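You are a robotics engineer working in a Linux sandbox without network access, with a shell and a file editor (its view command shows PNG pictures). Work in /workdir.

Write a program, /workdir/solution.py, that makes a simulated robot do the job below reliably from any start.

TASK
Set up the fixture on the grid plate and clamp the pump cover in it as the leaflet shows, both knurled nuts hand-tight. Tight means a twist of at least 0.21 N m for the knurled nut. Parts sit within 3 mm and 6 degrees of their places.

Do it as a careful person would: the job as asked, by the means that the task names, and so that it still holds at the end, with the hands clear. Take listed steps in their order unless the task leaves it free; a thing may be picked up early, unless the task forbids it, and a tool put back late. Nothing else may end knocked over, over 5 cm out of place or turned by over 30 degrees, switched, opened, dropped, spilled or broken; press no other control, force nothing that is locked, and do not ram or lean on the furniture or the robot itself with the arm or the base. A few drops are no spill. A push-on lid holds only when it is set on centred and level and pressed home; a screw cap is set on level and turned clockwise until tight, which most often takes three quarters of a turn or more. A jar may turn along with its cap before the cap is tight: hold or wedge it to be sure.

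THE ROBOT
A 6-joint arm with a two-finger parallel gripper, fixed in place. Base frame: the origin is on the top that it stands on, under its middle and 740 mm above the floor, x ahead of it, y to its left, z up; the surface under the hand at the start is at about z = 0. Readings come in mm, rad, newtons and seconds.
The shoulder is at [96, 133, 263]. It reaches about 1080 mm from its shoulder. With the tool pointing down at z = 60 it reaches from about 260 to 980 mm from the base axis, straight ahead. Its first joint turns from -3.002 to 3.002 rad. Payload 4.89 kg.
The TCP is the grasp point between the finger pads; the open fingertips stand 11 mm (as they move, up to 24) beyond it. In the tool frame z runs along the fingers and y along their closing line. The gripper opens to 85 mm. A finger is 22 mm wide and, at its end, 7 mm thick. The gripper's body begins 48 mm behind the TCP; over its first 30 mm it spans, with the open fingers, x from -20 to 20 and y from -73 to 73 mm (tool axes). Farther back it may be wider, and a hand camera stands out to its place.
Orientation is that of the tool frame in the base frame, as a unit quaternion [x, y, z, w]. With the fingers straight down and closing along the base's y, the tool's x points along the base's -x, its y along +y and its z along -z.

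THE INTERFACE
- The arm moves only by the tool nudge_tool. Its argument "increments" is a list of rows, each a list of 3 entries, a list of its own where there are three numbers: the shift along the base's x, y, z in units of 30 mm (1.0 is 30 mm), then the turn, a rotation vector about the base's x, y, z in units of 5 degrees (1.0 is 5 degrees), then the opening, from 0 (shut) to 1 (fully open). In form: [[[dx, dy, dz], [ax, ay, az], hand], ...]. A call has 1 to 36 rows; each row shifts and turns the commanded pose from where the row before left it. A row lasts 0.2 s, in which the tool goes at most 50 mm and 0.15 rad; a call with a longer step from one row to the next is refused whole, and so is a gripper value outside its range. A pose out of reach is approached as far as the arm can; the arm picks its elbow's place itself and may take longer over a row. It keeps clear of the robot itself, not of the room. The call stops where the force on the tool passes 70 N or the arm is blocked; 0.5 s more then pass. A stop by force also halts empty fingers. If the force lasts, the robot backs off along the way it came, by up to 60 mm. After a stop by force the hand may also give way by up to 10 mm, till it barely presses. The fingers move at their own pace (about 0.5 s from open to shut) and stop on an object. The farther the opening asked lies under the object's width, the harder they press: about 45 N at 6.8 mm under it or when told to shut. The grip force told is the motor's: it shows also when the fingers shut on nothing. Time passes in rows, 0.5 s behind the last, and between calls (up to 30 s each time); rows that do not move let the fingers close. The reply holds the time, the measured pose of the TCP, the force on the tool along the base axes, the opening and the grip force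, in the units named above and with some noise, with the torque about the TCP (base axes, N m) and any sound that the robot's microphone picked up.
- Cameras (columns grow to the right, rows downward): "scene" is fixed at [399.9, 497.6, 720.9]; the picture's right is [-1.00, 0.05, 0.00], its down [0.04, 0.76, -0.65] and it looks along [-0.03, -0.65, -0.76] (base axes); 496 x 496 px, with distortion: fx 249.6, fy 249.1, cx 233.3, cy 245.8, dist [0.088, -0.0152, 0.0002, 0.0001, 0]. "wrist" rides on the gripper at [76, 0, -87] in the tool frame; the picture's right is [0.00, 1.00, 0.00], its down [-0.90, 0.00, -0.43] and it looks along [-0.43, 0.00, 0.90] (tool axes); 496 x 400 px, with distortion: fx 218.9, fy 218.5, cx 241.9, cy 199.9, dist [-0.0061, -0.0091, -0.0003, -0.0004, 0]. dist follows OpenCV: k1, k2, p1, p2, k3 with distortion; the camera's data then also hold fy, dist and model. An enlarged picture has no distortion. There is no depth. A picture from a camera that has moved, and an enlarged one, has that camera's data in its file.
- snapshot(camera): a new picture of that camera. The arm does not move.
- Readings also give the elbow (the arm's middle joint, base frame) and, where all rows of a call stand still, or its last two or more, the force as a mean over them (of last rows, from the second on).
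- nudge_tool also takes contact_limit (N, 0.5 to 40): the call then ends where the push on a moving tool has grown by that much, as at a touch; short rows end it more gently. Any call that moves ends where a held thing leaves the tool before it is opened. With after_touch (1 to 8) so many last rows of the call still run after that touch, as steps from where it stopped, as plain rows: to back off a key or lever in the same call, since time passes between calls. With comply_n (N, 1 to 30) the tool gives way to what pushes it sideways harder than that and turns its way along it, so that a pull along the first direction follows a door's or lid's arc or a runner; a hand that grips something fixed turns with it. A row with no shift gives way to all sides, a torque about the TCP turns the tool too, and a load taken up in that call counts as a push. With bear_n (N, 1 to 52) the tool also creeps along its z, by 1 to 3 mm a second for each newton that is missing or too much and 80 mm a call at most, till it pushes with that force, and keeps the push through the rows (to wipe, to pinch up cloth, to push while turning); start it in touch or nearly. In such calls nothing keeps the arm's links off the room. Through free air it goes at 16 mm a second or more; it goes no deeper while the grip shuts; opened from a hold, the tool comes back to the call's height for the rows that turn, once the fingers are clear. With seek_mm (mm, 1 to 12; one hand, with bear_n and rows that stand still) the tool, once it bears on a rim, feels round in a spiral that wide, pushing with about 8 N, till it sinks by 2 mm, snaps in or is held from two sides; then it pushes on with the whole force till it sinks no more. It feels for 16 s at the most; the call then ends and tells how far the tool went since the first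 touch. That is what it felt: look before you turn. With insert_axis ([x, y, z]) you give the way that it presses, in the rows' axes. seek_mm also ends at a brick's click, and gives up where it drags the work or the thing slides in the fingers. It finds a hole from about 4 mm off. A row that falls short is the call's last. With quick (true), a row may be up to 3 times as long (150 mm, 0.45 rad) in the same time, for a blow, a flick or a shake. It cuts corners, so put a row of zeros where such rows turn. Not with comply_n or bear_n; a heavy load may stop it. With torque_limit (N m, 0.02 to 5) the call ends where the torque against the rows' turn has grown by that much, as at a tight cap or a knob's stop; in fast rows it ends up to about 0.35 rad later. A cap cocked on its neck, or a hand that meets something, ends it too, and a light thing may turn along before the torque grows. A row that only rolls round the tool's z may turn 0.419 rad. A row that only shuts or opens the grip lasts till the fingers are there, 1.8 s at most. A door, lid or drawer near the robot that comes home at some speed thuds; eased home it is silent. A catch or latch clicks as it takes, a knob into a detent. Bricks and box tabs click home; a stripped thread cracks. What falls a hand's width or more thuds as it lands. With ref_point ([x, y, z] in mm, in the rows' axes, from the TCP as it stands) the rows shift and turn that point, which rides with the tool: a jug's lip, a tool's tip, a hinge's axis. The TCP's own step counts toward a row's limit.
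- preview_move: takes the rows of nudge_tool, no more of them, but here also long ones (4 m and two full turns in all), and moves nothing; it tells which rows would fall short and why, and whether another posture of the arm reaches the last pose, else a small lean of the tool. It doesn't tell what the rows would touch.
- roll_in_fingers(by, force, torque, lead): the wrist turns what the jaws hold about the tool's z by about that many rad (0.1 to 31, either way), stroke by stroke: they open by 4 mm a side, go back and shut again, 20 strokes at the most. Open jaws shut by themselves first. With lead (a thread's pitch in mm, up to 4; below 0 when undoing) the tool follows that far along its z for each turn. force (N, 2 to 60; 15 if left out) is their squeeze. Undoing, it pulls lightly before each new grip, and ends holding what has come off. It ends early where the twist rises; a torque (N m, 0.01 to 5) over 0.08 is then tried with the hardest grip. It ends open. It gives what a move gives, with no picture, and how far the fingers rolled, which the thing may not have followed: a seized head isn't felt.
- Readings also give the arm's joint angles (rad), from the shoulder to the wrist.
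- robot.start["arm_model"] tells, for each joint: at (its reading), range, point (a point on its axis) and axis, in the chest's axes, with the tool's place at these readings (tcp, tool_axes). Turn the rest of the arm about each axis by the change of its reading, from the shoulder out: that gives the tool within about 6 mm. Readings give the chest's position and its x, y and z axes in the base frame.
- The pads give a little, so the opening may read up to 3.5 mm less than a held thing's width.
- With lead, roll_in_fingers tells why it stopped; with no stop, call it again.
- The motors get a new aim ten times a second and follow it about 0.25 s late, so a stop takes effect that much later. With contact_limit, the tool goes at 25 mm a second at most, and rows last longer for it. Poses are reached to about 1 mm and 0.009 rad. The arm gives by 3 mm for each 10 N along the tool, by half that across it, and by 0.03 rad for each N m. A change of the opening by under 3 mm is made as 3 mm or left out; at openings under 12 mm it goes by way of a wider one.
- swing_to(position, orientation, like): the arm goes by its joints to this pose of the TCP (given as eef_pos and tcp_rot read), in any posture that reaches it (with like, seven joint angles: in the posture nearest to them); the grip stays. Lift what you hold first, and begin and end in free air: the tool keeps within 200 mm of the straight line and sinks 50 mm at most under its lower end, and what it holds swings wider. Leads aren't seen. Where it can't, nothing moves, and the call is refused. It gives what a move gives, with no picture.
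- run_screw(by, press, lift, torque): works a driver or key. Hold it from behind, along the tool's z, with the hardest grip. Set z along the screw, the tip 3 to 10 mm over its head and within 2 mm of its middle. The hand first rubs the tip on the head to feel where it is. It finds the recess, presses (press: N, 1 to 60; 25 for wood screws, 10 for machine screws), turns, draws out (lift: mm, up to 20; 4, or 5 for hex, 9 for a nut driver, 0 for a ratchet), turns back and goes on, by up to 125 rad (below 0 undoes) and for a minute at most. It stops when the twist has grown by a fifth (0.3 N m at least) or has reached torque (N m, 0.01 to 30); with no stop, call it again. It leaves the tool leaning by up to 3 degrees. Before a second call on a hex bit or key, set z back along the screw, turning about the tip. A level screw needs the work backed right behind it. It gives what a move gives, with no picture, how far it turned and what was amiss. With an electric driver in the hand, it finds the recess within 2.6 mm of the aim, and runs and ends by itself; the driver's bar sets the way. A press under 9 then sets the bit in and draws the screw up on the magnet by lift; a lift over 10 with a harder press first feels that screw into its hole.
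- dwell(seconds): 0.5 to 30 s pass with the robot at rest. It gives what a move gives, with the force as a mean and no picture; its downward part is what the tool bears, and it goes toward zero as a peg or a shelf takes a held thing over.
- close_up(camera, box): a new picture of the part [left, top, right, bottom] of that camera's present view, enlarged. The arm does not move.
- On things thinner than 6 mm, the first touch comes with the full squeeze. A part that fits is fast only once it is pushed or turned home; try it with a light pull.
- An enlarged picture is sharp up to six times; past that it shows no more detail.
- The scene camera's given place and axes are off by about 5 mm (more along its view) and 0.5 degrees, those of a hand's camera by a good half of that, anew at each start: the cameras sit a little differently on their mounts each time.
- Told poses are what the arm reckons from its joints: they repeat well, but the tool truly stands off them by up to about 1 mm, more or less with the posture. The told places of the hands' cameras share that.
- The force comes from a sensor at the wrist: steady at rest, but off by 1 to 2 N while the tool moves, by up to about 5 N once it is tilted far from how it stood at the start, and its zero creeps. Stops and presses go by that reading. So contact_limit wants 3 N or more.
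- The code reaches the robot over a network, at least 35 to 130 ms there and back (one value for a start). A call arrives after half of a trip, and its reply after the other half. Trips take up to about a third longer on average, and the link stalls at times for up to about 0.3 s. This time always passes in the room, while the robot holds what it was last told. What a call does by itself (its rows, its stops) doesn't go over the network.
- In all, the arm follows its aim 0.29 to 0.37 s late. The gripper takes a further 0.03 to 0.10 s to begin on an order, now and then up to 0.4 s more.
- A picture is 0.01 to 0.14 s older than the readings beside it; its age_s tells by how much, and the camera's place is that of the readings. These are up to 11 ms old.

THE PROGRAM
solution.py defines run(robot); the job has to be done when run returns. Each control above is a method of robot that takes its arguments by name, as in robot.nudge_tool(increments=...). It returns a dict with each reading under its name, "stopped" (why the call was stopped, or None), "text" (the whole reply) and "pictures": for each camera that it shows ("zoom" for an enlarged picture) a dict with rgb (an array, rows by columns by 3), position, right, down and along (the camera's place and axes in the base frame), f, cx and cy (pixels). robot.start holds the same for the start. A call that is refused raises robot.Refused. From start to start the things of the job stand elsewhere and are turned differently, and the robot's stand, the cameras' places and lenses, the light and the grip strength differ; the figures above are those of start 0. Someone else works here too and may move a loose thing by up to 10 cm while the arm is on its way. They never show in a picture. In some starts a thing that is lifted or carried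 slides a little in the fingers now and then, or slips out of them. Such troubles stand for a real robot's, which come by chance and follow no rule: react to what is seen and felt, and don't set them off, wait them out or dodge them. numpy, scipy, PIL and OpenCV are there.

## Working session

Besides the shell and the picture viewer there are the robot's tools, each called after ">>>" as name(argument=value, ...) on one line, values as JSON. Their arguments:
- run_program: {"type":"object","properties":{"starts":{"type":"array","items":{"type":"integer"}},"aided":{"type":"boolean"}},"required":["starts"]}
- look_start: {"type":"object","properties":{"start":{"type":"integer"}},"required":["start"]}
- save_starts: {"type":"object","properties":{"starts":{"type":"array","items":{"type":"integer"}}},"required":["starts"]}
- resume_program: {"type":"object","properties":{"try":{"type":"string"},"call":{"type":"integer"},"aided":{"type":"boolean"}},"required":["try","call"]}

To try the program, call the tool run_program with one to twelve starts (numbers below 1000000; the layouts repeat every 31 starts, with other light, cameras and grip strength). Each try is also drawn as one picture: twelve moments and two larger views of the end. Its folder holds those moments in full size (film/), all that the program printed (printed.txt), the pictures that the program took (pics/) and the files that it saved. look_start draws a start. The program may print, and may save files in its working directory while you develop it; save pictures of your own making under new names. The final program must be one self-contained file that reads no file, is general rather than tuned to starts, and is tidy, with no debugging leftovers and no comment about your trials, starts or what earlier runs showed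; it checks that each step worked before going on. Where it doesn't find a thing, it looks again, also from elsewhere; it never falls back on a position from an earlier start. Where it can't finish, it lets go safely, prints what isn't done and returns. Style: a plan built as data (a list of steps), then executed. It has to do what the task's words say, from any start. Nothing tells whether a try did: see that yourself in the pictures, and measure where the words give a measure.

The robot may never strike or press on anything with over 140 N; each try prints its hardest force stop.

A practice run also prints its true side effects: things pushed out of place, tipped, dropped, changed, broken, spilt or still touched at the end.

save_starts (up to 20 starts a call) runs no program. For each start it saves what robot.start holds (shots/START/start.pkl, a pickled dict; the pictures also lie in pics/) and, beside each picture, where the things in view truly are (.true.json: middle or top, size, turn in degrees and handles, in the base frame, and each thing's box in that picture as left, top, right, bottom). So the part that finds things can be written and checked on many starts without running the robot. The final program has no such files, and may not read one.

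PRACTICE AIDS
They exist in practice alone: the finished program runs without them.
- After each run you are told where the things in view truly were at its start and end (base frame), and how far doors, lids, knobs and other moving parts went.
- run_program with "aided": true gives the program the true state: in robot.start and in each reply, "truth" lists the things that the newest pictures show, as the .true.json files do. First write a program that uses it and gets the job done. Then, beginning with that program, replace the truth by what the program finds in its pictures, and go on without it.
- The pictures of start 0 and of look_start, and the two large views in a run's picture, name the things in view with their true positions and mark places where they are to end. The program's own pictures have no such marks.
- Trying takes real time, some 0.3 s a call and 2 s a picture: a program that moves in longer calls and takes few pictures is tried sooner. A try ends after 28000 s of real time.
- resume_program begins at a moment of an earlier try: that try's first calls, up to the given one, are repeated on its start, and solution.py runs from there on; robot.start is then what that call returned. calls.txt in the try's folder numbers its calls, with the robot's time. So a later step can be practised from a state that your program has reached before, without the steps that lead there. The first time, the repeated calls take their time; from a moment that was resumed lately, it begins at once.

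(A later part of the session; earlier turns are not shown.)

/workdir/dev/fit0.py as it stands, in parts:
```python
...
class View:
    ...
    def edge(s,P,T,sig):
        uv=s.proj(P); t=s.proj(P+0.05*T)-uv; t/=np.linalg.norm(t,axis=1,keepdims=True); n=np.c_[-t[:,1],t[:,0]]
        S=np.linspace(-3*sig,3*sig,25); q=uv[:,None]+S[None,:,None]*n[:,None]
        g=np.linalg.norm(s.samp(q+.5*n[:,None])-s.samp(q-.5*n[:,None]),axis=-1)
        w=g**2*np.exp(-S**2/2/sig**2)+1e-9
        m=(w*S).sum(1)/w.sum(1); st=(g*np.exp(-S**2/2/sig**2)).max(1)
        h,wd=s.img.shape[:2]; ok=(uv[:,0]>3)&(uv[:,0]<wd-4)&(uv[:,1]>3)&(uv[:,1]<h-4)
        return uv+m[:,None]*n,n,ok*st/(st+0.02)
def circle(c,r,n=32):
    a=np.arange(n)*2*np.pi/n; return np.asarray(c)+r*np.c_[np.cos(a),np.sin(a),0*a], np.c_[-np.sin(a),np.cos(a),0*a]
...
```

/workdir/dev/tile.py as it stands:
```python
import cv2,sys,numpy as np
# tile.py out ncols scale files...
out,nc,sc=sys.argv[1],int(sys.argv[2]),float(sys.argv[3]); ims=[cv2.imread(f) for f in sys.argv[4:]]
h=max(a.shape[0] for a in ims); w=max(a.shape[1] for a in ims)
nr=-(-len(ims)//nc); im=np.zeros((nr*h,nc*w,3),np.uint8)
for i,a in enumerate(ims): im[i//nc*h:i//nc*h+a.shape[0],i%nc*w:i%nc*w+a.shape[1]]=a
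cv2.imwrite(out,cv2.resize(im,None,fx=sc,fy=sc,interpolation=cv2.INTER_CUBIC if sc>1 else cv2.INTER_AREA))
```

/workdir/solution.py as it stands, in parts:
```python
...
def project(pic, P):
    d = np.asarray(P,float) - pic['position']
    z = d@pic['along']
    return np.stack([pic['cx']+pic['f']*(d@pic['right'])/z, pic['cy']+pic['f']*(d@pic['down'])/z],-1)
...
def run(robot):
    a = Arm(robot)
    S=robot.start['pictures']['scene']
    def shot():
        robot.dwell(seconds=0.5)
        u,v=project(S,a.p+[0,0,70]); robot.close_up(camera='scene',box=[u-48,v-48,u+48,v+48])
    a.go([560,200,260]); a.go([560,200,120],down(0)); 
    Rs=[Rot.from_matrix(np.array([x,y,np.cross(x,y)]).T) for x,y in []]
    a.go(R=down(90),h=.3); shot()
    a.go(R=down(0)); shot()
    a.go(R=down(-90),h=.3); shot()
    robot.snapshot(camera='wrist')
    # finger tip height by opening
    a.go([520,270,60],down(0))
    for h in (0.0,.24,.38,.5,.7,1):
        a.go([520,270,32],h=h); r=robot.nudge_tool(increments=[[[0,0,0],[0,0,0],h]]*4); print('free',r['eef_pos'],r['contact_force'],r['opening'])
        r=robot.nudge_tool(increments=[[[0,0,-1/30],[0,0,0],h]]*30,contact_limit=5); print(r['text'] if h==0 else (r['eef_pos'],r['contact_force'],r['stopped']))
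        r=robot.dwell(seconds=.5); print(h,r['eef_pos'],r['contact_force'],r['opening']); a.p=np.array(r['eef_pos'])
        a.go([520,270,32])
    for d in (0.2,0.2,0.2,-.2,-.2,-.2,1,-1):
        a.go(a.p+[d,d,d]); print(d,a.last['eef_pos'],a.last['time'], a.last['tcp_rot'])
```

View /workdir/dev/m.png

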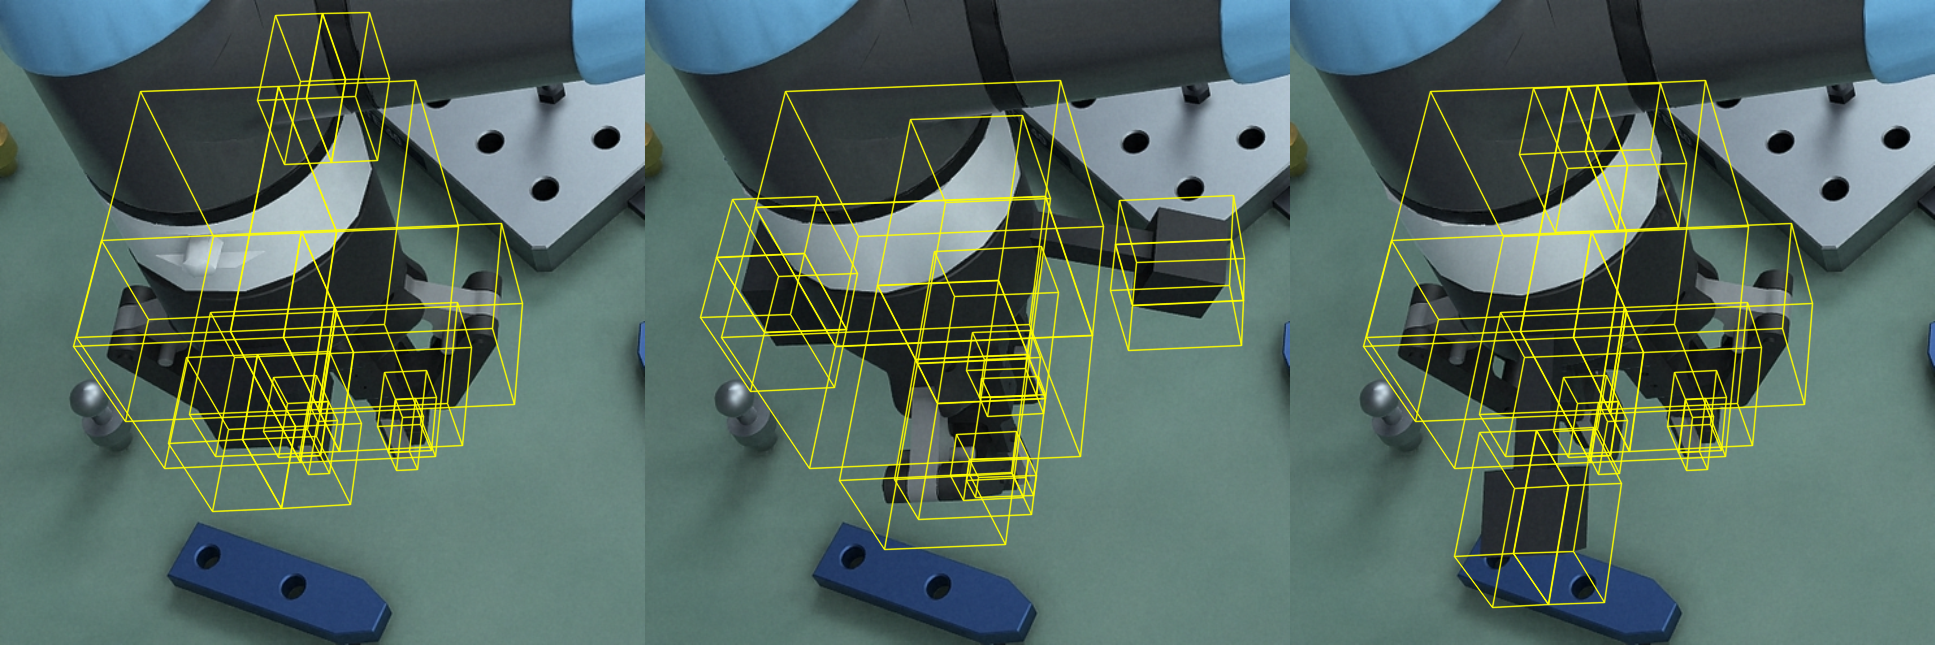

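```bash
mkdir -p /workdir/src; cd /workdir/src; cat > 00_head.py <<'E'
"""Set up the pump cover fixture on the grid plate and clamp the cover in it.

Lengths are in mm and angles in rad. A pose is a 4 x 4 matrix. The plate's frame has its
origin in the middle of its top face, x to the right and y to the back as the leaflet draws
it (the labelled side is the front). A part's frame has its origin under its middle, z up.
"""
from collections import namedtuple
from itertools import product

import cv2
import numpy as np
from scipy.optimize import least_squares
from scipy.spatial.transform import Rotation

UP = np.array([0.0, 0.0, 1.0])
DEG = np.pi / 180

# ---------------------------------------------------------------- the plan

Step = namedtuple("Step", "action kind seat yaw")

PLAN = [
    Step("fit", "rest pad", (-40, 40, -14), 0),
    Step("fit", "rest pad", (40, -40, -14), 0),
    Step("fit", "locating pin", (40, 40, -14), 0),
    Step("fit", "locating pin", (-40, -40, -14), 0),
    Step("fit", "pump cover", (0, 0, 14), 0),
    Step("fit", "heel post", (-120, 0, -14), 0),
    Step("fit", "heel post", (120, 0, -14), 0),
    Step("fit", "clamp strap", (-86, 0, 28), 0),
    Step("fit", "clamp strap", (86, 0, 28), np.pi),
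    Step("fit", "thick washer", (-80, 0, 40), 0),
    Step("fit", "thick washer", (80, 0, 40), 0),
    Step("screw", "knurled nut", (-80, 0, 46), 0),
    Step("screw", "knurled nut", (80, 0, 46), 0),
    Step("fit", "datum ball", (120, -40, -14), 0),
]


class Trouble(Exception):
    """A move or a check went wrong."""


E
cat > 10_geom.py <<'E'
# ---------------------------------------------------------------- geometry

def pose(place=(0, 0, 0), turn=(0, 0, 0)):
    """The pose with that place and that rotation vector."""
    matrix = np.eye(4)
    matrix[:3, :3] = Rotation.from_rotvec(turn).as_matrix()
    matrix[:3, 3] = place
    return matrix


def upright(place, yaw=0.0):
    return pose(place, yaw * UP)


def inverse(matrix):
    return np.linalg.inv(matrix)


def carry(matrix, points):
    """Points of a frame, in the frame that its pose is given in."""
    return np.asarray(points, float) @ matrix[:3, :3].T + matrix[:3, 3]


def shifted(matrix, by):
    return pose(by) @ matrix


def turned(matrix, turn, about):
    return pose(about, turn) @ pose(-np.asarray(about, float)) @ matrix


def rotvec(matrix):
    return Rotation.from_matrix(matrix[:3, :3]).as_rotvec()


def unit(vectors):
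    return vectors / (np.linalg.norm(vectors, axis=-1, keepdims=True) + 1e-12)


def swing(start, end):
    """The rotation vector that takes one direction to another by the shortest way."""
    normal = np.cross(start, end)
    return unit(normal) * np.arctan2(np.linalg.norm(normal), np.dot(start, end))


def wrap(angle):
    return (angle + np.pi) % (2 * np.pi) - np.pi


def yaw_of(matrix):
    return np.arctan2(matrix[1, 0], matrix[0, 0])


def tilt_of(matrix):
    return np.arccos(np.clip(matrix[2, 2], -1, 1))


def hand_pose(place, yaw, lean=0.0):
    """Fingers down and the camera on the side away from yaw; a lean lifts the camera."""
    return upright(place, yaw) @ pose(turn=(0, np.pi + lean, 0))


def ring(centre, radius, spacing=1.5):
    """Points and tangents (n x 2 x 3) of a level circle."""
    count = int(np.clip(2 * np.pi * radius / spacing, 16, 64))
    angle = np.linspace(0, 2 * np.pi, count, endpoint=False)
    out = np.c_[np.cos(angle), np.sin(angle), 0 * angle]
    return np.stack([np.asarray(centre) + radius * out, np.cross(UP, out)], 1)


def line(start, end, spacing=1.5):
    """Points and tangents (n x 2 x 3) of a straight edge."""
    start, way = np.asarray(start, float), np.subtract(end, start)
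    count = int(np.clip(np.linalg.norm(way) / spacing, 1, 40))
    points = start + np.outer((np.arange(count) + 0.5) / count, way)
    return np.stack([points, np.tile(unit(way), (count, 1))], 1)


def loop(corners):
    return np.concatenate([line(a, b) for a, b in zip(corners, np.roll(corners, -1, 0))])


def octagon(x, y, cut):
    return [(x, cut - y), (x, y - cut), (x - cut, y), (cut - x, y),
            (-x, y - cut), (-x, cut - y), (cut - x, -y), (x - cut, -y)]


class Shape:
    """A solid made of a turned profile, a flat convex slab and a ball, less its holes.

    profile: (radius, z) from the foot up; slab: (corners anticlockwise, bottom, top);
    holes: (x, y, radius, z of the mouth); ball: (radius, z).
    """

    def __init__(self, profile=None, slab=None, holes=(), ball=None, chamfer=0.8):
        self.profile = None if profile is None else np.array(profile, float)
        self.slab, self.holes, self.ball = slab, holes, ball
        creases = [ring((0, 0, z), r) for r, z in profile or ()]
        if slab:
            corners = np.array(slab[0], float)
            self.sides = unit(np.roll(corners, -1, 0) - corners) @ [[0, -1], [1, 0]]
            self.reach = (self.sides * corners).sum(1)
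            before = np.roll(self.sides, 1, 0)
            mitre = (self.sides + before) / (1 + (self.sides * before).sum(1))[:, None]
            for inset, z in ((0, slab[1]), (0, slab[2] - chamfer), (chamfer, slab[2])):
                creases.append(loop(np.c_[corners - inset * mitre, np.full(len(corners), z)]))
        for x, y, r, z in holes:
            creases += [ring((x, y, z - chamfer), r), ring((x, y, z), r + chamfer)]
        self.chamfer = chamfer
        self.creases = np.concatenate(creases)
        self.cloud = np.concatenate([self.creases[::2, 0], *self._skin()])
        self.height = self.cloud[:, 2].max()
        self.middle = np.array([0, 0, (self.cloud[:, 2].min() + self.height) / 2])
        self.radius = np.linalg.norm(self.cloud - self.middle, axis=1).max()

    def _skin(self):
        """Points on the faces between the creases."""
        if self.profile is not None:
            for z in np.arange(self.profile[0, 1] + 4, self.profile[-1, 1], 6):
                yield ring((0, 0, z), self._girth(z), 4)[:, 0]
        if self.slab:
            low, high = np.min(self.slab[0], 0), np.max(self.slab[0], 0)
            step = max(8, (high - low).max() / 24)
            grid = np.array(list(product(*(np.arange(a, b, step) for a, b in zip(low, high)))))
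            grid = grid[(grid @ self.sides.T <= self.reach).all(1)]
            yield np.c_[grid, np.full(len(grid), self.slab[2])]
        if self.ball:
            radius, z = self.ball
            for angle in (-0.7, 0, 0.7, 1.5):
                yield ring((0, 0, z + radius * np.sin(angle)), radius * np.cos(angle), 4)[:, 0]

    def _girth(self, z):
        heights = self.profile[:, 1] + 1e-6 * np.arange(len(self.profile))
        return np.interp(z, heights, self.profile[:, 0], left=0, right=0)

    def contains(self, points, skin=0.05):
        xy, z = points[..., :2], points[..., 2]
        solid = np.zeros(z.shape, bool)
        if self.profile is not None:
            solid |= np.linalg.norm(xy, axis=-1) < self._girth(z) - skin
        if self.slab:
            inset = skin + np.maximum(0, z - self.slab[2] + self.chamfer)
            solid |= (((xy @ self.sides.T - self.reach).max(-1) < -inset)
                      & (z > self.slab[1]) & (z < self.slab[2]))
        if self.ball:
            solid |= np.linalg.norm(points - self.ball[1] * UP, axis=-1) < self.ball[0] - skin
        for x, y, r, mouth in self.holes:
            flare = np.clip(z - mouth + self.chamfer, 0, self.chamfer)
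            solid &= np.linalg.norm(xy - (x, y), axis=-1) > r + flare + skin
        return solid

    def _limbs(self, eye):
        """Where the round faces turn away from the eye."""
        if self.profile is not None:
            bearing, distance = np.arctan2(eye[1], eye[0]), np.hypot(*eye[:2]) + 1e-9
            for (r0, z0), (r1, z1) in zip(self.profile, self.profile[1:]):
                if z1 - z0 > 2:
                    cosine = (r0 + (r1 - r0) / (z1 - z0) * (eye[2] - z0)) / distance
                    for side in (-1, 1) if abs(cosine) < 0.9 else ():
                        angle = bearing + side * np.arccos(cosine)
                        out = np.array([np.cos(angle), np.sin(angle), 0])
                        yield line(r0 * out + z0 * UP, r1 * out + z1 * UP, 2)
        if self.ball:
            centre = self.ball[1] * UP
            facing = pose(turn=swing(UP, unit(eye - centre)))[:3, :3]
            yield ring((0, 0, 0), self.ball[0]) @ facing.T + [centre, (0, 0, 0)]

    def edges(self, eye):
        """Points and tangents of the edges that can be seen from eye."""
        edges = np.concatenate([self.creases, *self._limbs(eye)])
        steps = np.geomspace(0.3, 60, 20)[:, None]
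        rays = edges[:, :1] + unit(eye - edges[:, :1]) * steps
        return edges[~self.contains(rays).any(1)]


E
cat > 20_things.py <<'E'
# ---------------------------------------------------------------- the things

PLATE_THICK = 20
STUD_TOP = 55
THREAD_PITCH = 1.25
STUDS = [(-80, 0, 0), (80, 0, 0)]
GRID = np.array([(x, y, 0) for x in range(-120, 121, 40) for y in (-40, 0, 40)
                 if (x, y, 0) not in STUDS], float)
PLATE = Shape(slab=(octagon(145, 65, 4), -PLATE_THICK, 0),
              holes=[(x, y, 6.2, 0) for x, y, _ in GRID], chamfer=0.9)
GRID_RIMS = np.concatenate([ring(hole - depth * UP, radius) for hole in GRID
                            for radius, depth in ((6.2, 0.9), (7.1, 0))])
STUD = Shape([(7.5, 0), (7.5, 6), (4, 6), (4, STUD_TOP - 2), (3, STUD_TOP)])

# width: across the grip; grip: where the fingertips' middle goes, in the part's frame;
# entry: how far over its seat the part first meets the fixture;
# repeat: the turn after which it looks the same (0 for round parts).
Kind = namedtuple("Kind", "shape width grip entry repeat")

KINDS = {
    "rest pad": Kind(
        Shape([(4.5, 0), (5.5, 1.2), (5.5, 14), (10, 14), (10, 27), (9, 28)]),
        20, (0, 0, 16.5), 14, 0),
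    "locating pin": Kind(
        Shape([(4.7, 0), (5.9, 1.5), (5.9, 14), (10, 14), (10, 28), (5, 28), (5, 37), (3.3, 40)]),
        20, (0, 0, 16.5), 14, 0),
    "heel post": Kind(
        Shape([(4.5, 0), (5.4, 1.2), (5.4, 14), (10, 14), (10, 42), (4, 42), (4, 48), (2.3, 51)]),
        20, (0, 0, 21), 14, 0),
    "datum ball": Kind(
        Shape([(4.9, 0), (5.9, 1.2), (5.9, 14), (9, 14), (9, 24), (3.9, 24), (3.9, 35)],
              ball=(8, 42)),
        18, (0, 0, 16), 14, 0),
    "pump cover": Kind(
        Shape([(21, 14), (21, 33), (20, 34)], (octagon(55, 55, 8), 0, 14),
              [(40, 40, 5.3, 14), (-40, -40, 5.3, 14), (40, -40, 3.2, 14), (-40, 40, 3.2, 14),
               (0, 0, 11, 34)]),
        42, (0, 0, 16.5), 12, np.pi),
    "clamp strap": Kind(
        Shape(slab=([(-46, -12), (32, -12), (46, -6), (46, 6), (32, 12), (-46, 12)], 0, 12),
              holes=[(6, 0, 4.7, 12), (-34, 0, 4.7, 12)]),
        24, (0, 0, 2.5), STUD_TOP - 28, 2 * np.pi),
    "thick washer": Kind(
        Shape([(11, 0), (11, 5.4), (10.4, 6)], holes=[(0, 0, 4.25, 6)], chamfer=0.6),
        22, (0, 0, 0.8), STUD_TOP - 40, 0),
    "knurled nut": Kind(
        Shape([(10, 0), (10, 4), (15.7, 4), (15.7, 17.2), (15.1, 18)], holes=[(0, 0, 4.1, 18)],
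              chamfer=0.3),
        31.5, (0, 0, 4), STUD_TOP - 46, 0),
}


class Thing:
    """A part, where it was last seen."""

    def __init__(self, name, at):
        self.name, self.kind, self.shape, self.at = name, KINDS[name], KINDS[name].shape, at

    @property
    def middle(self):
        return carry(self.at, self.shape.middle)

    @property
    def cloud(self):
        return carry(self.at, self.shape.cloud)


E
cat > 30_arm.py <<'E'
# ---------------------------------------------------------------- the arm

FULL_OPENING = 85.0


def fingertip(opening):
    """How far the fingertips stand beyond the TCP: they move on an arc."""
    return np.sqrt(57.15 ** 2 - (opening / 2 - 4.9) ** 2) - 32.6


def hand_boxes(opening):
    """Boxes (low, high) in the tool's frame round the +y half of the hand, fingers first."""
    tip, y = fingertip(opening), opening / 2
    return np.array([[(-11, y, tip - 16), (11, y + 8, tip)],
                     [(-11, y, tip - 38), (11, y + 16, tip - 16)],
                     [(-20, y, tip - 72), (20, y + 32, tip - 38)],
                     [(-20, 0, -100), (20, 70, -45)],
                     [(-45, 0, -200), (45, 45, -70)],
                     [(40, 0, -122), (100, 18, -80)],
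                     [(-66, 0, -122), (-38, 22, -72)]])


def box_gap(points, boxes):
    """The least distance of the points from the boxes and their mirror images in y."""
    folded = np.c_[points[:, 0], np.abs(points[:, 1]), points[:, 2]][:, None]
    out = np.maximum(boxes[:, 0] - folded, folded - boxes[:, 1])
    gaps = np.linalg.norm(np.maximum(out, 0), axis=-1) + np.minimum(out.max(-1), 0)
    return gaps.min(initial=np.inf)


def rod_gap(points, start, end, radius):
    way = end - start
    along = np.clip((points - start) @ way / (way @ way), 0, 1)
    return np.linalg.norm(points - start - np.outer(along, way), axis=1).min(initial=np.inf) - radius


Posture = namedtuple("Posture", "pan roll rods")


class Arm:
    """The robot's controls, and the geometry of its links."""

    def __init__(self, robot):
        self.robot, self.state = robot, robot.start
        self.grip = self.state["opening"]
        model = robot.start["arm_model"]
        axes = np.array(robot.start["chest axes"])
        points = np.array(model["point"]) @ axes + robot.start["chest position"]
        tcp = np.array(model["tcp"]) @ axes + robot.start["chest position"]
        across, length = np.array(model["axis"][1]) @ axes, np.linalg.norm
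        self.base = points[0]
        self.offsets = (points[[3, 5]] - self.base) @ across
        self.upper = length(np.cross(points[3] - points[1], across))
        self.fore = length(points[4] - points[3])
        self.reach = (tcp - points[5]) @ (np.array(model["axis"][6]) @ axes)
        self.wrist = abs((tcp - points[5]) @ (np.array(model["axis"][5]) @ axes))
        self.roll_limit = model["range"][6][1] - 0.1

    def call(self, control, **arguments):
        self.state = getattr(self.robot, control)(**arguments)
        if DEBUG:
            s = self.state
            print('     ', control, {k: v for k, v in arguments.items() if k != 'increments'}, s['time'], s['eef_pos'], s['contact_force'], s['opening'], s['stopped'] or '', [l for l in s['text'].split('\n') if not l.startswith(('time','eef','tcp','contact_f','ft_t','opening','finger_f','joint','elbow','chest','stopped'))] or '')
        return self.state

    @property
    def at(self):
        return pose(self.state["eef_pos"], Rotation.from_quat(self.state["tcp_rot"]).as_rotvec())

    @property
    def opening(self):
        return self.state["opening"]

    def posture(self, tool):
        """How the arm stands with the tool at that pose, or None if it can't."""
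        knuckle = tool[:3, 3] - self.reach * tool[:3, 2]
        x, y, _ = knuckle - self.base
        if np.hypot(x, y) < self.offsets[1] + 60:
            return None
        pan = np.arctan2(y, x) - np.arcsin(self.offsets[1] / np.hypot(x, y))
        across = np.array([-np.sin(pan), np.cos(pan), 0])
        ahead = unit(np.cross(tool[:3, 2], across))
        wrist = knuckle - self.wrist * ahead
        fore_end = wrist - (self.offsets[1] - self.offsets[0]) * across
        shoulder = self.base + self.offsets[0] * across
        span = np.linalg.norm(fore_end - shoulder)
        if not 170 < span < self.upper + self.fore - 8:
            return None
        along = (span ** 2 + self.upper ** 2 - self.fore ** 2) / (2 * span)
        way = (fore_end - shoulder) / span
        elbow = shoulder + along * way + np.sqrt(self.upper ** 2 - along ** 2) * np.cross(way, across)
        roll = np.arctan2(ahead @ tool[:3, 1], -ahead @ tool[:3, 0])
        rods = [(elbow, fore_end, 44), (fore_end - 22 * across, wrist, 46),
                (wrist - 20 * ahead, knuckle, 46),
                (knuckle - 20 * tool[:3, 2], knuckle + 100 * tool[:3, 2], 46)]
        return Posture(pan, roll, rods) if abs(roll) < self.roll_limit else None

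    def path(self, goal, start=None, stride=40.0):
        """Poses on the straight way to goal, turning the way round that the wrist allows."""
        start = self.at if start is None else start
        leans = [swing(-UP, tool[:3, 2]) for tool in (start, goal)]
        yaws = [yaw_of(pose(turn=-lean) @ tool) + np.pi for lean, tool in zip(leans, (start, goal))]
        turn, before, after = wrap(yaws[1] - yaws[0]), self.posture(start), self.posture(goal)
        if after is None:
            raise Trouble("a pose is out of the arm's reach")
        if before is not None:
            allowed = wrap(after.pan - before.pan) - (after.roll - before.roll)
            turn = allowed + wrap(turn - allowed)
        way = goal[:3, 3] - start[:3, 3]
        angle = np.hypot(turn, np.linalg.norm(leans[1] - leans[0]))
        count = int(np.ceil(max(np.linalg.norm(way) / stride, angle / 0.13, 1)))
        return [pose(start[:3, 3] + t * way, leans[0] + t * (leans[1] - leans[0]))
                @ hand_pose((0, 0, 0), yaws[0] + t * turn) for t in np.linspace(0, 1, count + 1)]

    def move(self, goal, opening=None, stride=40.0, **guard):
        """Go straight to goal. Tells whether it got there without a stop."""
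        self.grip = self.grip if opening is None else opening
        poses = self.path(goal, stride=stride)
        rows = [[((b[:3, 3] - a[:3, 3]) / 30).tolist(),
                 (rotvec(b @ inverse(a)) / (5 * DEG)).tolist(), self._hand()]
                for a, b in zip(poses, poses[1:])]
        for first in range(0, len(rows), 36):
            if self.call("nudge_tool", increments=rows[first:first + 36], **guard)["stopped"]:
                return False
        return True

    def go(self, goal, opening=None, stride=40.0):
        """A move through free air."""
        arrived = self.move(goal, opening, stride)
        if not arrived or np.linalg.norm(self.at[:3, 3] - goal[:3, 3]) > 8:
            raise Trouble("the arm was stopped on its way")

    def aim(self, goal):
        """A move through free air that ends as near to goal as the joints' play allows."""
        for _ in range(3):
            self.go(goal, stride=20)
            off = inverse(goal) @ self.at
            if np.linalg.norm(off[:3, 3]) < 0.5 and np.linalg.norm(rotvec(off)) < 0.008:
                break

    def still(self, rows=1, opening=None, **guard):
        """Rows that stand still, to work the fingers or to press."""
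        self.grip = self.grip if opening is None else opening
        return self.call("nudge_tool", increments=[[[0, 0, 0], [0, 0, 0], self._hand()]] * rows,
                         **guard)

    def _hand(self):
        return float(np.clip(self.grip / FULL_OPENING, 0, 1))


E
cat > 40_eye.py <<'E'
# ---------------------------------------------------------------- pictures

CLEAR_ROWS = 212  # the hand never shows in the rows of the wrist picture above this one
DIRECTIONS = 12


def camera_pose(picture):
    matrix = pose(picture["position"])
    matrix[:3, :3] = np.transpose([picture[axis] for axis in ("right", "down", "along")])
    return matrix


class View:
    """An enlarged picture of the wrist camera, with the camera's and the tool's pose."""

    def __init__(self, picture, eye, opening):
        self.eye, self.opening = eye, opening
        self.told = camera_pose(picture)
        self.tool = self.told @ inverse(eye.mount)
        self.focal, self.centre = picture["f"], np.array([picture["cx"], picture["cy"]]) - 0.5
        self.rgb = picture["rgb"].astype(np.float32)
        self.size = np.array(self.rgb.shape[1::-1])
        soft = cv2.GaussianBlur(np.sqrt((self.rgb + 2) / 255), (0, 0), 0.9)
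        self.slopes = [cv2.Sobel(soft, -1, *order, scale=1 / 8) for order in ((1, 0), (0, 1))]
        self.grain = 0.002 + 2.5 * np.median(np.linalg.norm(self.slopes[0], axis=-1))
        self._contrast = {}

    @property
    def camera(self):
        return self.told @ self.eye.correction

    def project(self, points):
        local = carry(inverse(self.camera), points)
        return local[..., :2] / np.maximum(local[..., 2:], 1) * self.focal + self.centre

    def ground(self, pixels, z):
        """Where the rays through these pixels meet the level z."""
        flat = (np.asarray(pixels, float) - self.centre) / self.focal
        rays = np.concatenate([flat, np.ones_like(flat[..., :1])], -1) @ self.camera[:3, :3].T
        origin = self.camera[:3, 3]
        return origin + rays * (z - origin[2]) / np.minimum(rays[..., 2:], -1e-3)

    def scale(self, point):
        """Pixels to a mm at that point."""
        return self.focal / carry(inverse(self.camera), point)[2]

    @staticmethod
    def sample(image, pixels):
        pixels = pixels.astype(np.float32)
        return cv2.remap(image, pixels[..., 0], pixels[..., 1], cv2.INTER_LINEAR,
                         borderMode=cv2.BORDER_REPLICATE)

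    def shows(self, points, margin=2):
        """Which points lie in the picture and not behind the hand."""
        points = np.asarray(points, float)
        pixels = self.project(points)
        inside = ((pixels > margin) & (pixels < self.size - 1 - margin)).all(-1)
        local = inverse(self.tool)
        origin = carry(local, self.camera[:3, 3])
        rays = (carry(local, points) - origin)[..., None, :] + 1e-9
        boxes = hand_boxes(self.opening + 2)[:4]
        boxes = np.concatenate([boxes, boxes * (1, -1, 1)])
        a, b = (boxes[:, 0] - origin) / rays, (boxes[:, 1] - origin) / rays
        enter, leave = np.minimum(a, b).max(-1), np.maximum(a, b).min(-1)
        return inside & ~((enter < leave) & (enter < 1) & (leave > 0)).any(-1)

    def outline(self, shape, at):
        """The shape's edges that this view shows, in the shape's frame."""
        edges = shape.edges(carry(inverse(at), self.camera[:3, 3]))
        return edges[self.shows(carry(at, edges[:, 0]))]

    def trace(self, edges, at):
        """The edges' pixels, and their normals in the picture."""
        pixels = self.project(carry(at, edges[:, 0]))
        along = unit(self.project(carry(at, edges[:, 0] + 0.1 * edges[:, 1])) - pixels)
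        return pixels, along @ [[0, 1], [-1, 0]]

    def _strength(self, dx, dy, normal):
        """From 0 to 1: how clearly these slopes are those of an edge with that normal."""
        nx, ny = normal[..., :1], normal[..., 1:]
        slope = np.maximum(np.linalg.norm(dx * nx + dy * ny, axis=-1)
                           - np.linalg.norm(dy * nx - dx * ny, axis=-1), 0)
        return slope, slope ** 2 / (slope ** 2 + self.grain ** 2)

    def snap(self, pixels, normals, reach):
        """The picture's edges near the pixels: how far along the normals, and how clear."""
        steps = np.linspace(-2.5, 2.5, 21) * reach
        probes = pixels[:, None] + steps[:, None] * normals[:, None]
        slope, clear = self._strength(*(self.sample(s, probes) for s in self.slopes),
                                      normals[:, None])
        near = np.exp(-0.5 * (steps / reach) ** 2)
        weight = (slope * clear) ** 1.5 * near + 1e-9
        return weight @ steps / weight.sum(1), (clear * near).max(1)

    def match(self, edges, at, reach):
        """The shift in pixels, up to reach, at which the edges fit best, and their score."""
        pixels, normals = self.trace(edges, at)
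        sectors = np.round(np.arctan2(normals[:, 1], normals[:, 0]) / np.pi * DIRECTIONS)
        total = np.zeros((2 * reach + 1, 2 * reach + 1), np.float32)
        for (u, v), sector in zip(np.round(pixels).astype(int), sectors.astype(int) % DIRECTIONS):
            contrast = self._contrast_map(sector)
            top, left = max(v - reach, 0), max(u - reach, 0)
            window = contrast[top:v + reach + 1, left:u + reach + 1]
            top, left = top - v + reach, left - u + reach
            total[top:top + window.shape[0], left:left + window.shape[1]] += window
        v, u = np.unravel_index(total.argmax(), total.shape)
        return np.array([u, v]) - reach, total[v, u] / max(len(pixels), 1)

    def _contrast_map(self, sector):
        if sector not in self._contrast:
            angle = sector * np.pi / DIRECTIONS
            normal = np.array([np.cos(angle), np.sin(angle)], np.float32)
            self._contrast[sector] = cv2.GaussianBlur(self._strength(*self.slopes, normal)[1],
                                                      (0, 0), 1.0)
        return self._contrast[sector]


def refine(view, shape, at, spread, reaches=(3, 2, 2, 1.5, 1.2, 1.2, 1.2), axes=np.eye(3)):
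    """Fit a shape's pose to a picture's edges; gives the pose and the share that fits.

    spread: how far it may be off along and about the axes (columns), in mm and rad.
    """
    spread, change, centre, start = np.array(spread, float), np.zeros(6), carry(at, shape.middle), at

    def moved(change):
        step = change * spread
        return shifted(turned(start, axes @ step[3:], centre), axes @ step[:3])

    for reach in reaches:
        edges = view.outline(shape, at)
        if len(edges) < 12:
            return at, 0.0
        pixels, normals = view.trace(edges, at)
        offsets, clear = view.snap(pixels, normals, reach)
        slopes = np.transpose([
            ((view.project(carry(moved(change + 0.01 * d), edges[:, 0])) - pixels) * normals).sum(1)
            for d in np.eye(6)]) / 0.01
        step = np.zeros(6)
        for _ in range(3):
            weight = clear ** 2 / (1 + ((offsets - slopes @ step) / (0.6 * reach)) ** 2) / reach ** 2
            step = np.linalg.solve(slopes.T * weight @ slopes + np.eye(6),
                                   slopes.T * weight @ offsets - change)
        change += step
        at = moved(change)
    return at, float(view.snap(*view.trace(edges, at), 1.0)[1].mean())


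class Eye:
    """The wrist camera."""

    def __init__(self, arm):
        self.arm = arm
        picture = arm.robot.start["pictures"]["wrist"]
        self.mount = inverse(arm.at) @ camera_pose(picture)
        self.correction = np.eye(4)
        self.focal, self.centre = picture["f"], np.array([picture["cx"], picture["cy"]])
        self.size = np.array(picture["rgb"].shape[1::-1], float)

    def shoot(self, low, high):
        box = np.r_[np.maximum(low, 0), np.minimum(high, self.size)]
        reply = self.arm.robot.close_up(camera="wrist", box=box.round().astype(int).tolist())
        view = View(reply["pictures"]["zoom"], self, self.arm.opening)
        if DEBUG:
            keep_view(view, reply)
        return view

    def look(self, points, margin):
        """A picture of the points and so many mm round them."""
        local = carry(inverse(self.arm.at @ self.mount @ self.correction), np.atleast_2d(points))
        depth = np.maximum(local[:, 2:], 30)
        pixels, pad = local[:, :2] / depth * self.focal + self.centre, margin * self.focal / depth
        low = np.clip((pixels - pad).min(0), 0, self.size - 1)
        high = np.clip((pixels + pad).max(0), 0, self.size - 1)
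        half = self.size / 2 * np.clip(((high - low) / self.size).max(), 1 / 6, 1)
        middle = np.clip((low + high) / 2, half, self.size - half)
        return self.shoot(middle - half, middle + half)

    def stand(self, point, yaw, distance, slant=0.0, lean=0.0):
        """The tool's pose that has point at that distance, slant off the fingers' direction."""
        tool = hand_pose((0, 0, 0), yaw, lean)
        ray = tool[:3, :3] @ (-np.sin(slant), 0, np.cos(slant))
        return shifted(tool, point - distance * ray - carry(tool, self.mount[:3, 3]))

    def calibrate(self, views, plate, top):
        """Correct the camera's mount by views of the plate, whose top is at z = top.

        Gives the plate's pose and the share of the holes' rims that fits.
        """
        def place(x):
            self.correction = pose(x[:3], x[3:6] / 300)
            return upright((x[6], x[7], top), x[8] / 100)

        x = np.r_[np.zeros(6), plate[:2, 3], 100 * yaw_of(plate)]
        for reach in (0, 3, 2, 1.5, 1.2, 1.2, 1.2):
            plate, seen = place(x), []
            for view in views:
                rims = GRID_RIMS[view.shows(carry(plate, GRID_RIMS[:, 0]))]
                pixels, normals = view.trace(rims, plate)
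                if reach:
                    offsets, clear = view.snap(pixels, normals, reach)
                else:
                    shift, _ = view.match(rims, plate, int(14 * view.scale(plate[:3, 3])))
                    offsets, clear = normals @ shift, np.ones(len(rims))
                seen.append((view, rims[:, 0], pixels, normals, offsets, clear))

            def misfit(x):
                plate = place(x)
                return np.concatenate([x[:6] / 3] + [
                    clear * (((view.project(carry(plate, points)) - pixels) * normals).sum(1) - offsets)
                    for view, points, pixels, normals, offsets, clear in seen])

            x = least_squares(misfit, x, loss="soft_l1", f_scale=0.5 * reach or 3, max_nfev=8).x
        return place(x), np.concatenate([entry[-1] for entry in seen]).mean()


def find_grid(view, z, step=2.0):
    """The pose at which the plate's holes fit the picture best, and the share that is there."""
    corners = view.ground([(0, 0), (view.size[0], 0), view.size, (0, view.size[1])], z)[:, :2]
    below = view.camera[:2, 3]
    low, high = np.maximum(corners.min(0), below - 550), np.minimum(corners.max(0), below + 550)
    x, y = np.meshgrid(*(np.arange(a, b, step) for a, b in zip(low, high)))
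    pixels = view.project(np.dstack([x, y, np.full_like(x, z)]))
    light = np.log(view.sample(view.rgb.mean(2), pixels) + 8)
    around = cv2.morphologyEx(light, cv2.MORPH_CLOSE, np.ones((int(18 / step),) * 2))
    dark = np.minimum(cv2.GaussianBlur(around - light, (0, 0), 1.0) / 0.5, 1)
    dark *= ((pixels > 0) & (pixels < view.size)).all(-1)
    spots = np.maximum(dark - 2 * cv2.blur(dark, (int(40 / step),) * 2) + 0.2, 0) * (dark > 0.3)
    margin = int(130 / step)
    spots, best = np.pad(spots, margin), (0, None)
    for yaw in np.arange(0, np.pi, 1.5 * DEG):
        offsets = np.round(carry(upright((0, 0, 0), yaw), GRID)[:, :2] / step).astype(int) + margin
        total = sum(spots[v:v + x.shape[0], u:u + x.shape[1]] for u, v in offsets) / len(GRID)
        if total.max() > best[0]:
            spot = np.unravel_index(total.argmax(), total.shape)
            best = (total.max(), upright((x[spot], y[spot], z), yaw))
    return best[1], best[0]


E
cat > 05_debug.py <<'E'
DEBUG = True
import pickle as _pk
_views = []
def keep_view(view, reply):
    _views.append(dict(pic=reply["pictures"]["zoom"], mount=view.eye.mount, opening=view.opening, truth=reply.get("truth"), corr=view.eye.correction, time=view.eye.arm.state["time"]))
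    view.index = len(_views) - 1
    view.truth = reply.get("truth")
    _pk.dump(_views[-1], open("view%03d.pkl" % view.index, "wb"))
def say(*a):
    print(*[np.round(x, 2).tolist() if isinstance(x, (np.ndarray, float, np.floating)) else x for x in a])
def pp(T):
    return np.r_[T[:3, 3], np.degrees(rotvec(T))].round(2).tolist()

E
cat > 50_cell.py <<'E'
# ---------------------------------------------------------------- the job

class Job:
    def __init__(self, robot):
        self.arm = Arm(robot)
        self.eye = Eye(self.arm)

    def find_plate(self):
        arm, eye = self.arm, self.eye
        arm.go(shifted(arm.at, UP * max(400 - arm.at[2, 3], 1)), FULL_OPENING)
        for bearing in np.radians([-15, -65, 35, -115, 85]):
            spot = arm.base * (1, 1, 0) + 440 * np.array([np.cos(bearing), np.sin(bearing), 0])
            arm.go(eye.stand(spot, bearing, 500))
            plate, share = find_grid(eye.shoot((0, 0), (eye.size[0], CLEAR_ROWS + 20)), PLATE_THICK)
            say('grid', share, pp(plate))
            if share < 0.3:
                continue
            front = yaw_of(plate) + np.pi / 2
            front = bearing + wrap(2 * (front - bearing)) / 2
            arm.go(eye.stand(plate[:3, 3], front, 400, 5 * DEG))
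            plate, share = find_grid(eye.look(plate[:3, 3], 200), PLATE_THICK)
            say('grid', share, pp(plate))
            if share > 0.6:
                return plate
        raise Trouble("the grid plate was not found")

def run(robot):
    job = Job(robot); arm, eye = job.arm, job.eye
    plate = job.find_plate()
    c = plate[:3, 3]
    views = []
    pan = arm.posture(arm.at).pan
    yaws = sorted([yaw_of(plate) + k * np.pi / 2 for k in range(4)], key=lambda y: wrap(y - pan))
    yaws = [pan + np.clip(wrap(y - pan), -2.6, 2.6) for y in yaws]
    for yaw in yaws:
        arm.go(eye.stand(c, yaw, 250, 8 * DEG)); say(arm.posture(arm.at)[:2], arm.state['joint angles'], arm.state['elbow'], arm.posture(arm.at).rods[0][0])
        views.append(eye.look(carry(plate, GRID), 12))
    for side in (1, -1):
        spot = carry(plate, (0, 65 * side, -10))
        yaw = yaw_of(plate) - side * np.pi / 2
        yaw = pan + np.clip(wrap(yaw - pan), -2.6, 2.6)
        arm.go(eye.stand(spot, yaw, 290, 32 * DEG))
        views.append(eye.look(carry(plate, [(-70, 65 * side, -20), (70, 65 * side, -20), (0, 0, 0)]), 12))
    tool = hand_pose(carry(plate, (20, 20, 0)), yaw)
    arm.go(shifted(tool, 150 * UP), 0); arm.go(shifted(tool, 32 * UP))
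    arm.move(shifted(tool, 16 * UP), stride=1.5, contact_limit=5)
    top = arm.at[2, 3] - fingertip(0)
    arm.go(shifted(tool, 150 * UP), FULL_OPENING)
    plate, share = eye.calibrate(views, plate, top)
    say('calibrated', pp(plate), share, pp(eye.correction), pp(eye.mount))
    yaw = pan + wrap(2 * (yaw_of(plate) + np.pi / 2 - pan)) / 2
    for x, y in ((-250, -150), (0, -150), (250, -150), (250, 150), (0, 150), (-250, 150)):
        spot = carry(plate, (x, y, -20))
        g = eye.stand(spot, yaw, 440, 3 * DEG)
        if arm.posture(g) is None: say('unreachable', x, y); continue
        arm.go(g)
        eye.shoot((122, 10), (362, 205))
E
cat > ../build.sh <<'E'
#!/bin/sh
cd /workdir; cat src/[0-9]*.py > solution.py; python3 -c "import ast;ast.parse(open('solution.py').read())"
E
chmod +x ../build.sh; ../build.sh
```

```text
(no output)
```

>>> run_program(starts=[0,1], aided=true)

```text
start 0: the program ran to its end; ended at 54 s after 33 calls; force stops 0; side effects: none; picture: runs/008_start0/film.png
truly, at the start (base frame, mm): rest pad middle [605.0, -327.0, 14.0], turned 53.0 degrees; rest pad middle [527.0, -219.0, 14.0], turned 16.0 degrees; locating pin middle [468.0, -199.0, 20.0], turned 53.0 degrees; locating pin middle [781.0, 5.0, 20.0], turned 83.0 degrees; heel post middle [635.0, -241.0, 26.0], turned -96.0 degrees; heel post middle [648.0, 26.0, 26.0], turned 81.0 degrees; datum ball middle [693.0, 152.0, 25.0], turned 22.0 degrees; pump cover middle [323.0, 68.0, 17.0], turned -100.0 degrees; clamp strap middle [609.0, 223.0, 6.0], turned -21.0 degrees; thick washer middle [753.0, -74.0, 17.0], turned 135.0 degrees; clamp strap middle [441.0, 151.0, 6.0], turned 111.0 degrees; thick washer middle [718.0, -39.0, 17.0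], turned 135.0 degrees; knurled nut middle [758.0, -134.0, 9.0], turned 139.0 degrees; knurled nut middle [500.0, -143.0, 9.0], turned 46.0 degrees
truly, at the end (base frame, mm): rest pad middle [605.0, -327.0, 14.0], turned 53.0 degrees; rest pad middle [527.0, -219.0, 14.0], turned 16.0 degrees; locating pin middle [468.0, -199.0, 20.0], turned 53.0 degrees; locating pin middle [781.0, 5.0, 20.0], turned 83.0 degrees; heel post middle [635.0, -241.0, 26.0], turned -96.0 degrees; heel post middle [648.0, 26.0, 26.0], turned 81.0 degrees; datum ball middle [693.0, 152.0, 25.0], turned 22.0 degrees; pump cover middle [323.0, 68.0, 17.0], turned -100.0 degrees; clamp strap middle [609.0, 223.0, 6.0], turned -21.0 degrees; thick washer middle [753.0, -74.0, 17.0], turned 135.0 degrees; clamp strap middle [441.0, 151.0, 6.0], turned 111.0 degrees; thick washer middle [718.0, -39.0, 17.0], turned 135.0 degrees; knurled nut middle [758.0, -134.0, 9.0], turned 139.0 degrees; knurled nut middle [500.0, -143.0, 9.0], turned 46.0 degrees; leaflet middle [374.0, -304.0, 133.0], turned 140.0 degrees
      nudge_tool {} 0.9 [591.9, -3.1, 400.1] [0.3, 0.0, -0.5] 85.2  
      nudge_tool {} 2.4 [559.4, -133.5, 413.6] [0.2, -0.3, -0.1] 85.2  
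grid 0.8700000047683716 [565.94, -71.9, 20.0, 0.0, 0.0, 135.0]
      nudge_tool {} 5.1 [595.6, -41.7, 332.2] [0.1, -0.3, 0.2] 85.2  
grid 0.8600000143051147 [564.49, -70.19, 20.0, 0.0, 0.0, 135.0]
      nudge_tool {} 11.0 [535.5, -99.1, 182.2] [0.6, -0.5, 0.3] 85.2  
(np.float64(-0.4857586267646232), np.float64(1.8717920702770863)) [-0.485, 0.168, 0.0, 2.121, 2.29, 1.569, 1.873] [126.0, -26.8, 682.1] [126.06, -26.94, 681.81]
      nudge_tool {} 14.3 [595.0, -100.7, 181.7] [-0.4, 0.2, 0.1] 85.2  
(np.float64(-0.43380240442529316), np.float64(0.35209037574863394)) [-0.433, 0.293, 0.0, 1.955, 2.248, 1.574, 0.353] [175.0, -44.9, 669.9] [174.32, -45.21, 669.64]
      nudge_tool {} 17.7 [594.3, -39.1, 181.4] [0.3, -0.4, 0.3] 85.2  
(np.float64(-0.32530118203029346), np.float64(-1.1111909792696826)) [-0.326, 0.276, 0.0, 1.981, 2.257, 1.573, -1.114] [172.0, -30.1, 672.0] [171.8, -30.26, 671.73]
      nudge_tool {} 20.9 [537.1, -38.7, 181.0] [0.6, 0.1, 0.0] 85.2  
(np.float64(-0.36695939457076193), np.float64(-2.641228887331233)) [-0.367, 0.157, 0.0, 2.138, 2.29, 1.566, -2.642] [123.8, -17.1, 683.0] [124.13, -17.1, 682.63]
      nudge_tool {} 24.0 [463.2, -169.0, 170.9] [0.0, -0.1, 0.2] 85.2  
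      nudge_tool {} 29.8 [665.8, 28.4, 168.2] [-0.1, -0.1, 0.2] 85.2  
      nudge_tool {} 31.6 [536.5, -70.1, 170.1] [0.1, 0.6, -0.3] 0.0  
      nudge_tool {} 32.9 [535.8, -70.2, 51.9] [0.1, -0.2, -0.1] 0.0  
      nudge_tool {'contact_limit': 5} 35.0 [536.4, -70.0, 45.7] [0.4, 0.1, 1.1] 0.0 stopped in row 8: the force on the tool changed by as much as was asked; the commanded pose now lies on the row's line, as far along as the tool got 
      nudge_tool {} 36.5 [535.9, -70.0, 170.4] [0.2, 0.1, 0.0] 85.2  
calibrated [564.59, -71.06, 21.36, 0.0, 0.0, 135.03] 0.99 [-1.32, -0.92, 0.53, 0.07, 0.17, 0.09] [77.1, -0.4, -86.3, -20.0, -19.98, 88.24]
      nudge_tool {} 42.9 [886.2, -102.5, 354.8] [0.1, 0.0, -0.5] 85.2  
      nudge_tool {} 45.1 [708.4, 74.3, 355.7] [0.5, -0.5, -0.1] 85.2  
      nudge_tool {} 47.3 [531.1, 249.9, 353.9] [0.3, 0.0, 0.2] 85.2  
      nudge_tool {} 49.6 [319.9, 37.8, 354.1] [0.6, 0.3, 0.4] 85.2  
      nudge_tool {} 51.8 [495.9, -139.4, 354.9] [0.0, 0.1, -0.2] 85.2  
      nudge_tool {} 54.0 [674.3, -314.2, 354.2] [0.1, 0.0, -0.2] 85.2

start 1: the program ran to its end; ended at 58 s after 33 calls; force stops 0; side effects: none; picture: runs/008_start1/film.png
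truly, at the start (base frame, mm): rest pad middle [552.0, -580.0, 14.0], turned -74.0 degrees; rest pad middle [269.0, -590.0, 14.0], turned -72.0 degrees; locating pin middle [507.0, -615.0, 20.0], turned -93.0 degrees; locating pin middle [384.0, -837.0, 20.0], turned 143.0 degrees; heel post middle [530.0, -744.0, 26.0], turned -99.0 degrees; heel post middle [427.0, -388.0, 26.0], turned -10.0 degrees; datum ball middle [617.0, -525.0, 25.0], turned 42.0 degrees; pump cover middle [285.0, -129.0, 17.0], turned 97.0 degrees; clamp strap middle [635.0, -355.0, 6.0], turned -23.0 degrees; thick washer middle [480.0, -535.0, 17.0], turned 90.0 degrees; clamp strap middle [518.0, -111.0, 6.0], turned -2.0 degrees; thick washer middle [480.0, -485.0, 17.0], turned 90.0 degrees; knurled nut middle [480.0, -414.0, 9.0], turned 9.0 degrees; knurled nut middle [471.0, -284.0, 9.0], turned 42.0 degrees; leaflet middle [95.0, -442.0, 133.0], turned 77.0 degrees
truly, at the end (base frame, mm): rest pad middle [552.0, -580.0, 14.0], turned -74.0 degrees; rest pad middle [269.0, -590.0, 14.0], turned -72.0 degrees; locating pin middle [507.0, -615.0, 20.0], turned -93.0 degrees; locating pin middle [384.0, -837.0, 20.0], turned 143.0 degrees; heel post middle [530.0, -744.0, 26.0], turned -99.0 degrees; heel post middle [427.0, -388.0, 26.0], turned -10.0 degrees; datum ball middle [617.0, -525.0, 25.0], turned 42.0 degrees; pump cover middle [285.0, -129.0, 17.0], turned 97.0 degrees; clamp strap middle [635.0, -355.0, 6.0], turned -23.0 degrees; thick washer middle [480.0, -535.0, 17.0], turned 90.0 degrees; clamp strap middle [518.0, -111.0, 6.0], turned -2.0 degrees; thick washer middle [480.0, -485.0, 17.0], turned 90.0 degrees; knurled nut middle [480.0, -414.0, 9.0],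 turned 9.0 degrees; knurled nut middle [471.0, -284.0, 9.0], turned 42.0 degrees; leaflet middle [95.0, -442.0, 133.0], turned 77.0 degrees
      nudge_tool {} 1.1 [106.5, -476.8, 400.4] [0.0, 0.1, 0.0] 85.1  
      nudge_tool {} 4.9 [559.0, -133.2, 413.3] [-0.5, -0.4, 0.2] 85.1  
grid 0.8299999833106995 [347.53, -404.0, 20.0, 0.0, 0.0, 90.0]
      nudge_tool {} 7.5 [389.8, -404.4, 332.5] [-0.1, -0.1, 0.0] 85.1  
grid 0.8700000047683716 [347.47, -397.0, 20.0, 0.0, 0.0, 90.0]
      nudge_tool {} 13.3 [305.4, -396.4, 179.8] [0.2, -0.1, 0.4] 85.1  
(np.float64(-1.30617005934525), np.float64(1.8374381125383676)) [-1.306, 0.134, 0.0, 2.168, 2.293, 1.576, 1.838] [82.0, -53.1, 684.1] [81.88, -52.95, 684.43]
      nudge_tool {} 16.6 [347.8, -439.0, 181.3] [-0.1, 0.6, 0.3] 85.1  
(np.float64(-1.2486113156518117), np.float64(0.3193569601299235)) [-1.248, 0.255, 0.0, 2.011, 2.262, 1.573, 0.321] [101.0, -99.1, 674.0] [100.75, -99.09, 674.58]
      nudge_tool {} 19.9 [389.5, -396.4, 181.0] [-0.2, 0.2, 0.4] 85.1  
(np.float64(-1.141027312339658), np.float64(-1.1430294357143502)) [-1.14, 0.236, 0.0, 2.035, 2.265, 1.571, -1.141] [108.0, -87.1, 676.0] [108.08, -87.43, 676.43]
      nudge_tool {} 23.1 [352.6, -355.2, 181.4] [0.0, -0.3, 0.4] 85.1  
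(np.float64(-1.1790630081568683), np.float64(-2.6295212598111686)) [-1.178, 0.115, 0.0, 2.189, 2.304, 1.571, -2.628] [85.0, -41.8, 685.1] [85.15, -41.83, 685.5]
      nudge_tool {} 26.2 [205.7, -395.9, 169.8] [0.5, 0.0, 0.3] 85.1  
      nudge_tool {} 32.0 [488.4, -398.8, 169.4] [-0.3, 0.2, 0.3] 85.1  
      nudge_tool {} 34.6 [327.9, -376.3, 169.9] [0.2, 0.0, 0.1] 0.0  
      nudge_tool {} 36.8 [327.4, -377.4, 52.3] [0.0, 0.5, 0.3] 0.0  
      nudge_tool {'contact_limit': 5} 38.8 [327.4, -377.5, 46.2] [0.3, 0.3, 0.9] 0.0 stopped in row 7: the force on the tool changed by as much as was asked; the commanded pose now lies on the row's line, as far along as the tool got 
      nudge_tool {} 40.2 [326.8, -377.0, 170.2] [0.0, 0.1, 0.0] 85.1  
calibrated [349.68, -400.28, 21.86, 0.0, 0.0, 90.0] 0.99 [-0.78, 0.62, 2.47, 0.12, -0.12, -0.06] [77.0, -0.4, -86.5, -19.96, -20.06, 88.27]
      nudge_tool {} 46.6 [554.4, -649.5, 354.5] [0.0, -0.1, -0.4] 85.1  
      nudge_tool {} 48.8 [554.0, -399.3, 354.7] [0.1, 0.0, 0.1] 85.1  
      nudge_tool {} 50.9 [554.2, -149.8, 354.4] [0.1, 0.1, -0.1] 85.1  
      nudge_tool {} 53.3 [253.4, -149.9, 354.4] [0.3, 0.3, 0.0] 85.1  
      nudge_tool {} 55.6 [253.1, -401.0, 355.4] [0.2, 0.8, 0.3] 85.1  
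      nudge_tool {} 57.7 [254.2, -650.1, 354.1] [0.3, 0.2, 0.4] 85.1
```

```bash
cd /workdir; ls runs/008_start1 runs/008_start1/pics | tr '\n' ' '; python3 dev/tile.py dev/m.png 4 1 $(ls runs/008_start1/pics/*zoom.png | tail -n 8)
```

```text
runs/008_start1: calls.txt film film.png pics printed.txt solution.py view000.pkl view001.pkl view002.pkl view003.pkl view004.pkl view005.pkl view006.pkl view007.pkl view008.pkl view009.pkl view010.pkl view011.pkl view012.pkl view013.pkl  runs/008_start1/pics: 000_scene.json 000_scene.png 000_wrist.json 000_wrist.png 003_zoom.json 003_zoom.png 006_zoom.json 006_zoom.png 009_zoom.json 009_zoom.png 011_zoom.json 011_zoom.png 014_zoom.json 014_zoom.png 016_zoom.json 016_zoom.png 019_zoom.json 019_zoom.png 022_zoom.json 022_zoom.png 030_zoom.json 030_zoom.png 032_zoom.json 032_zoom.png 034_zoom.json 034_zoom.png 037_zoom.json 037_zoom.png 039_zoom.json 039_zoom.png 041_zoom.json 041_zoom.png 
```

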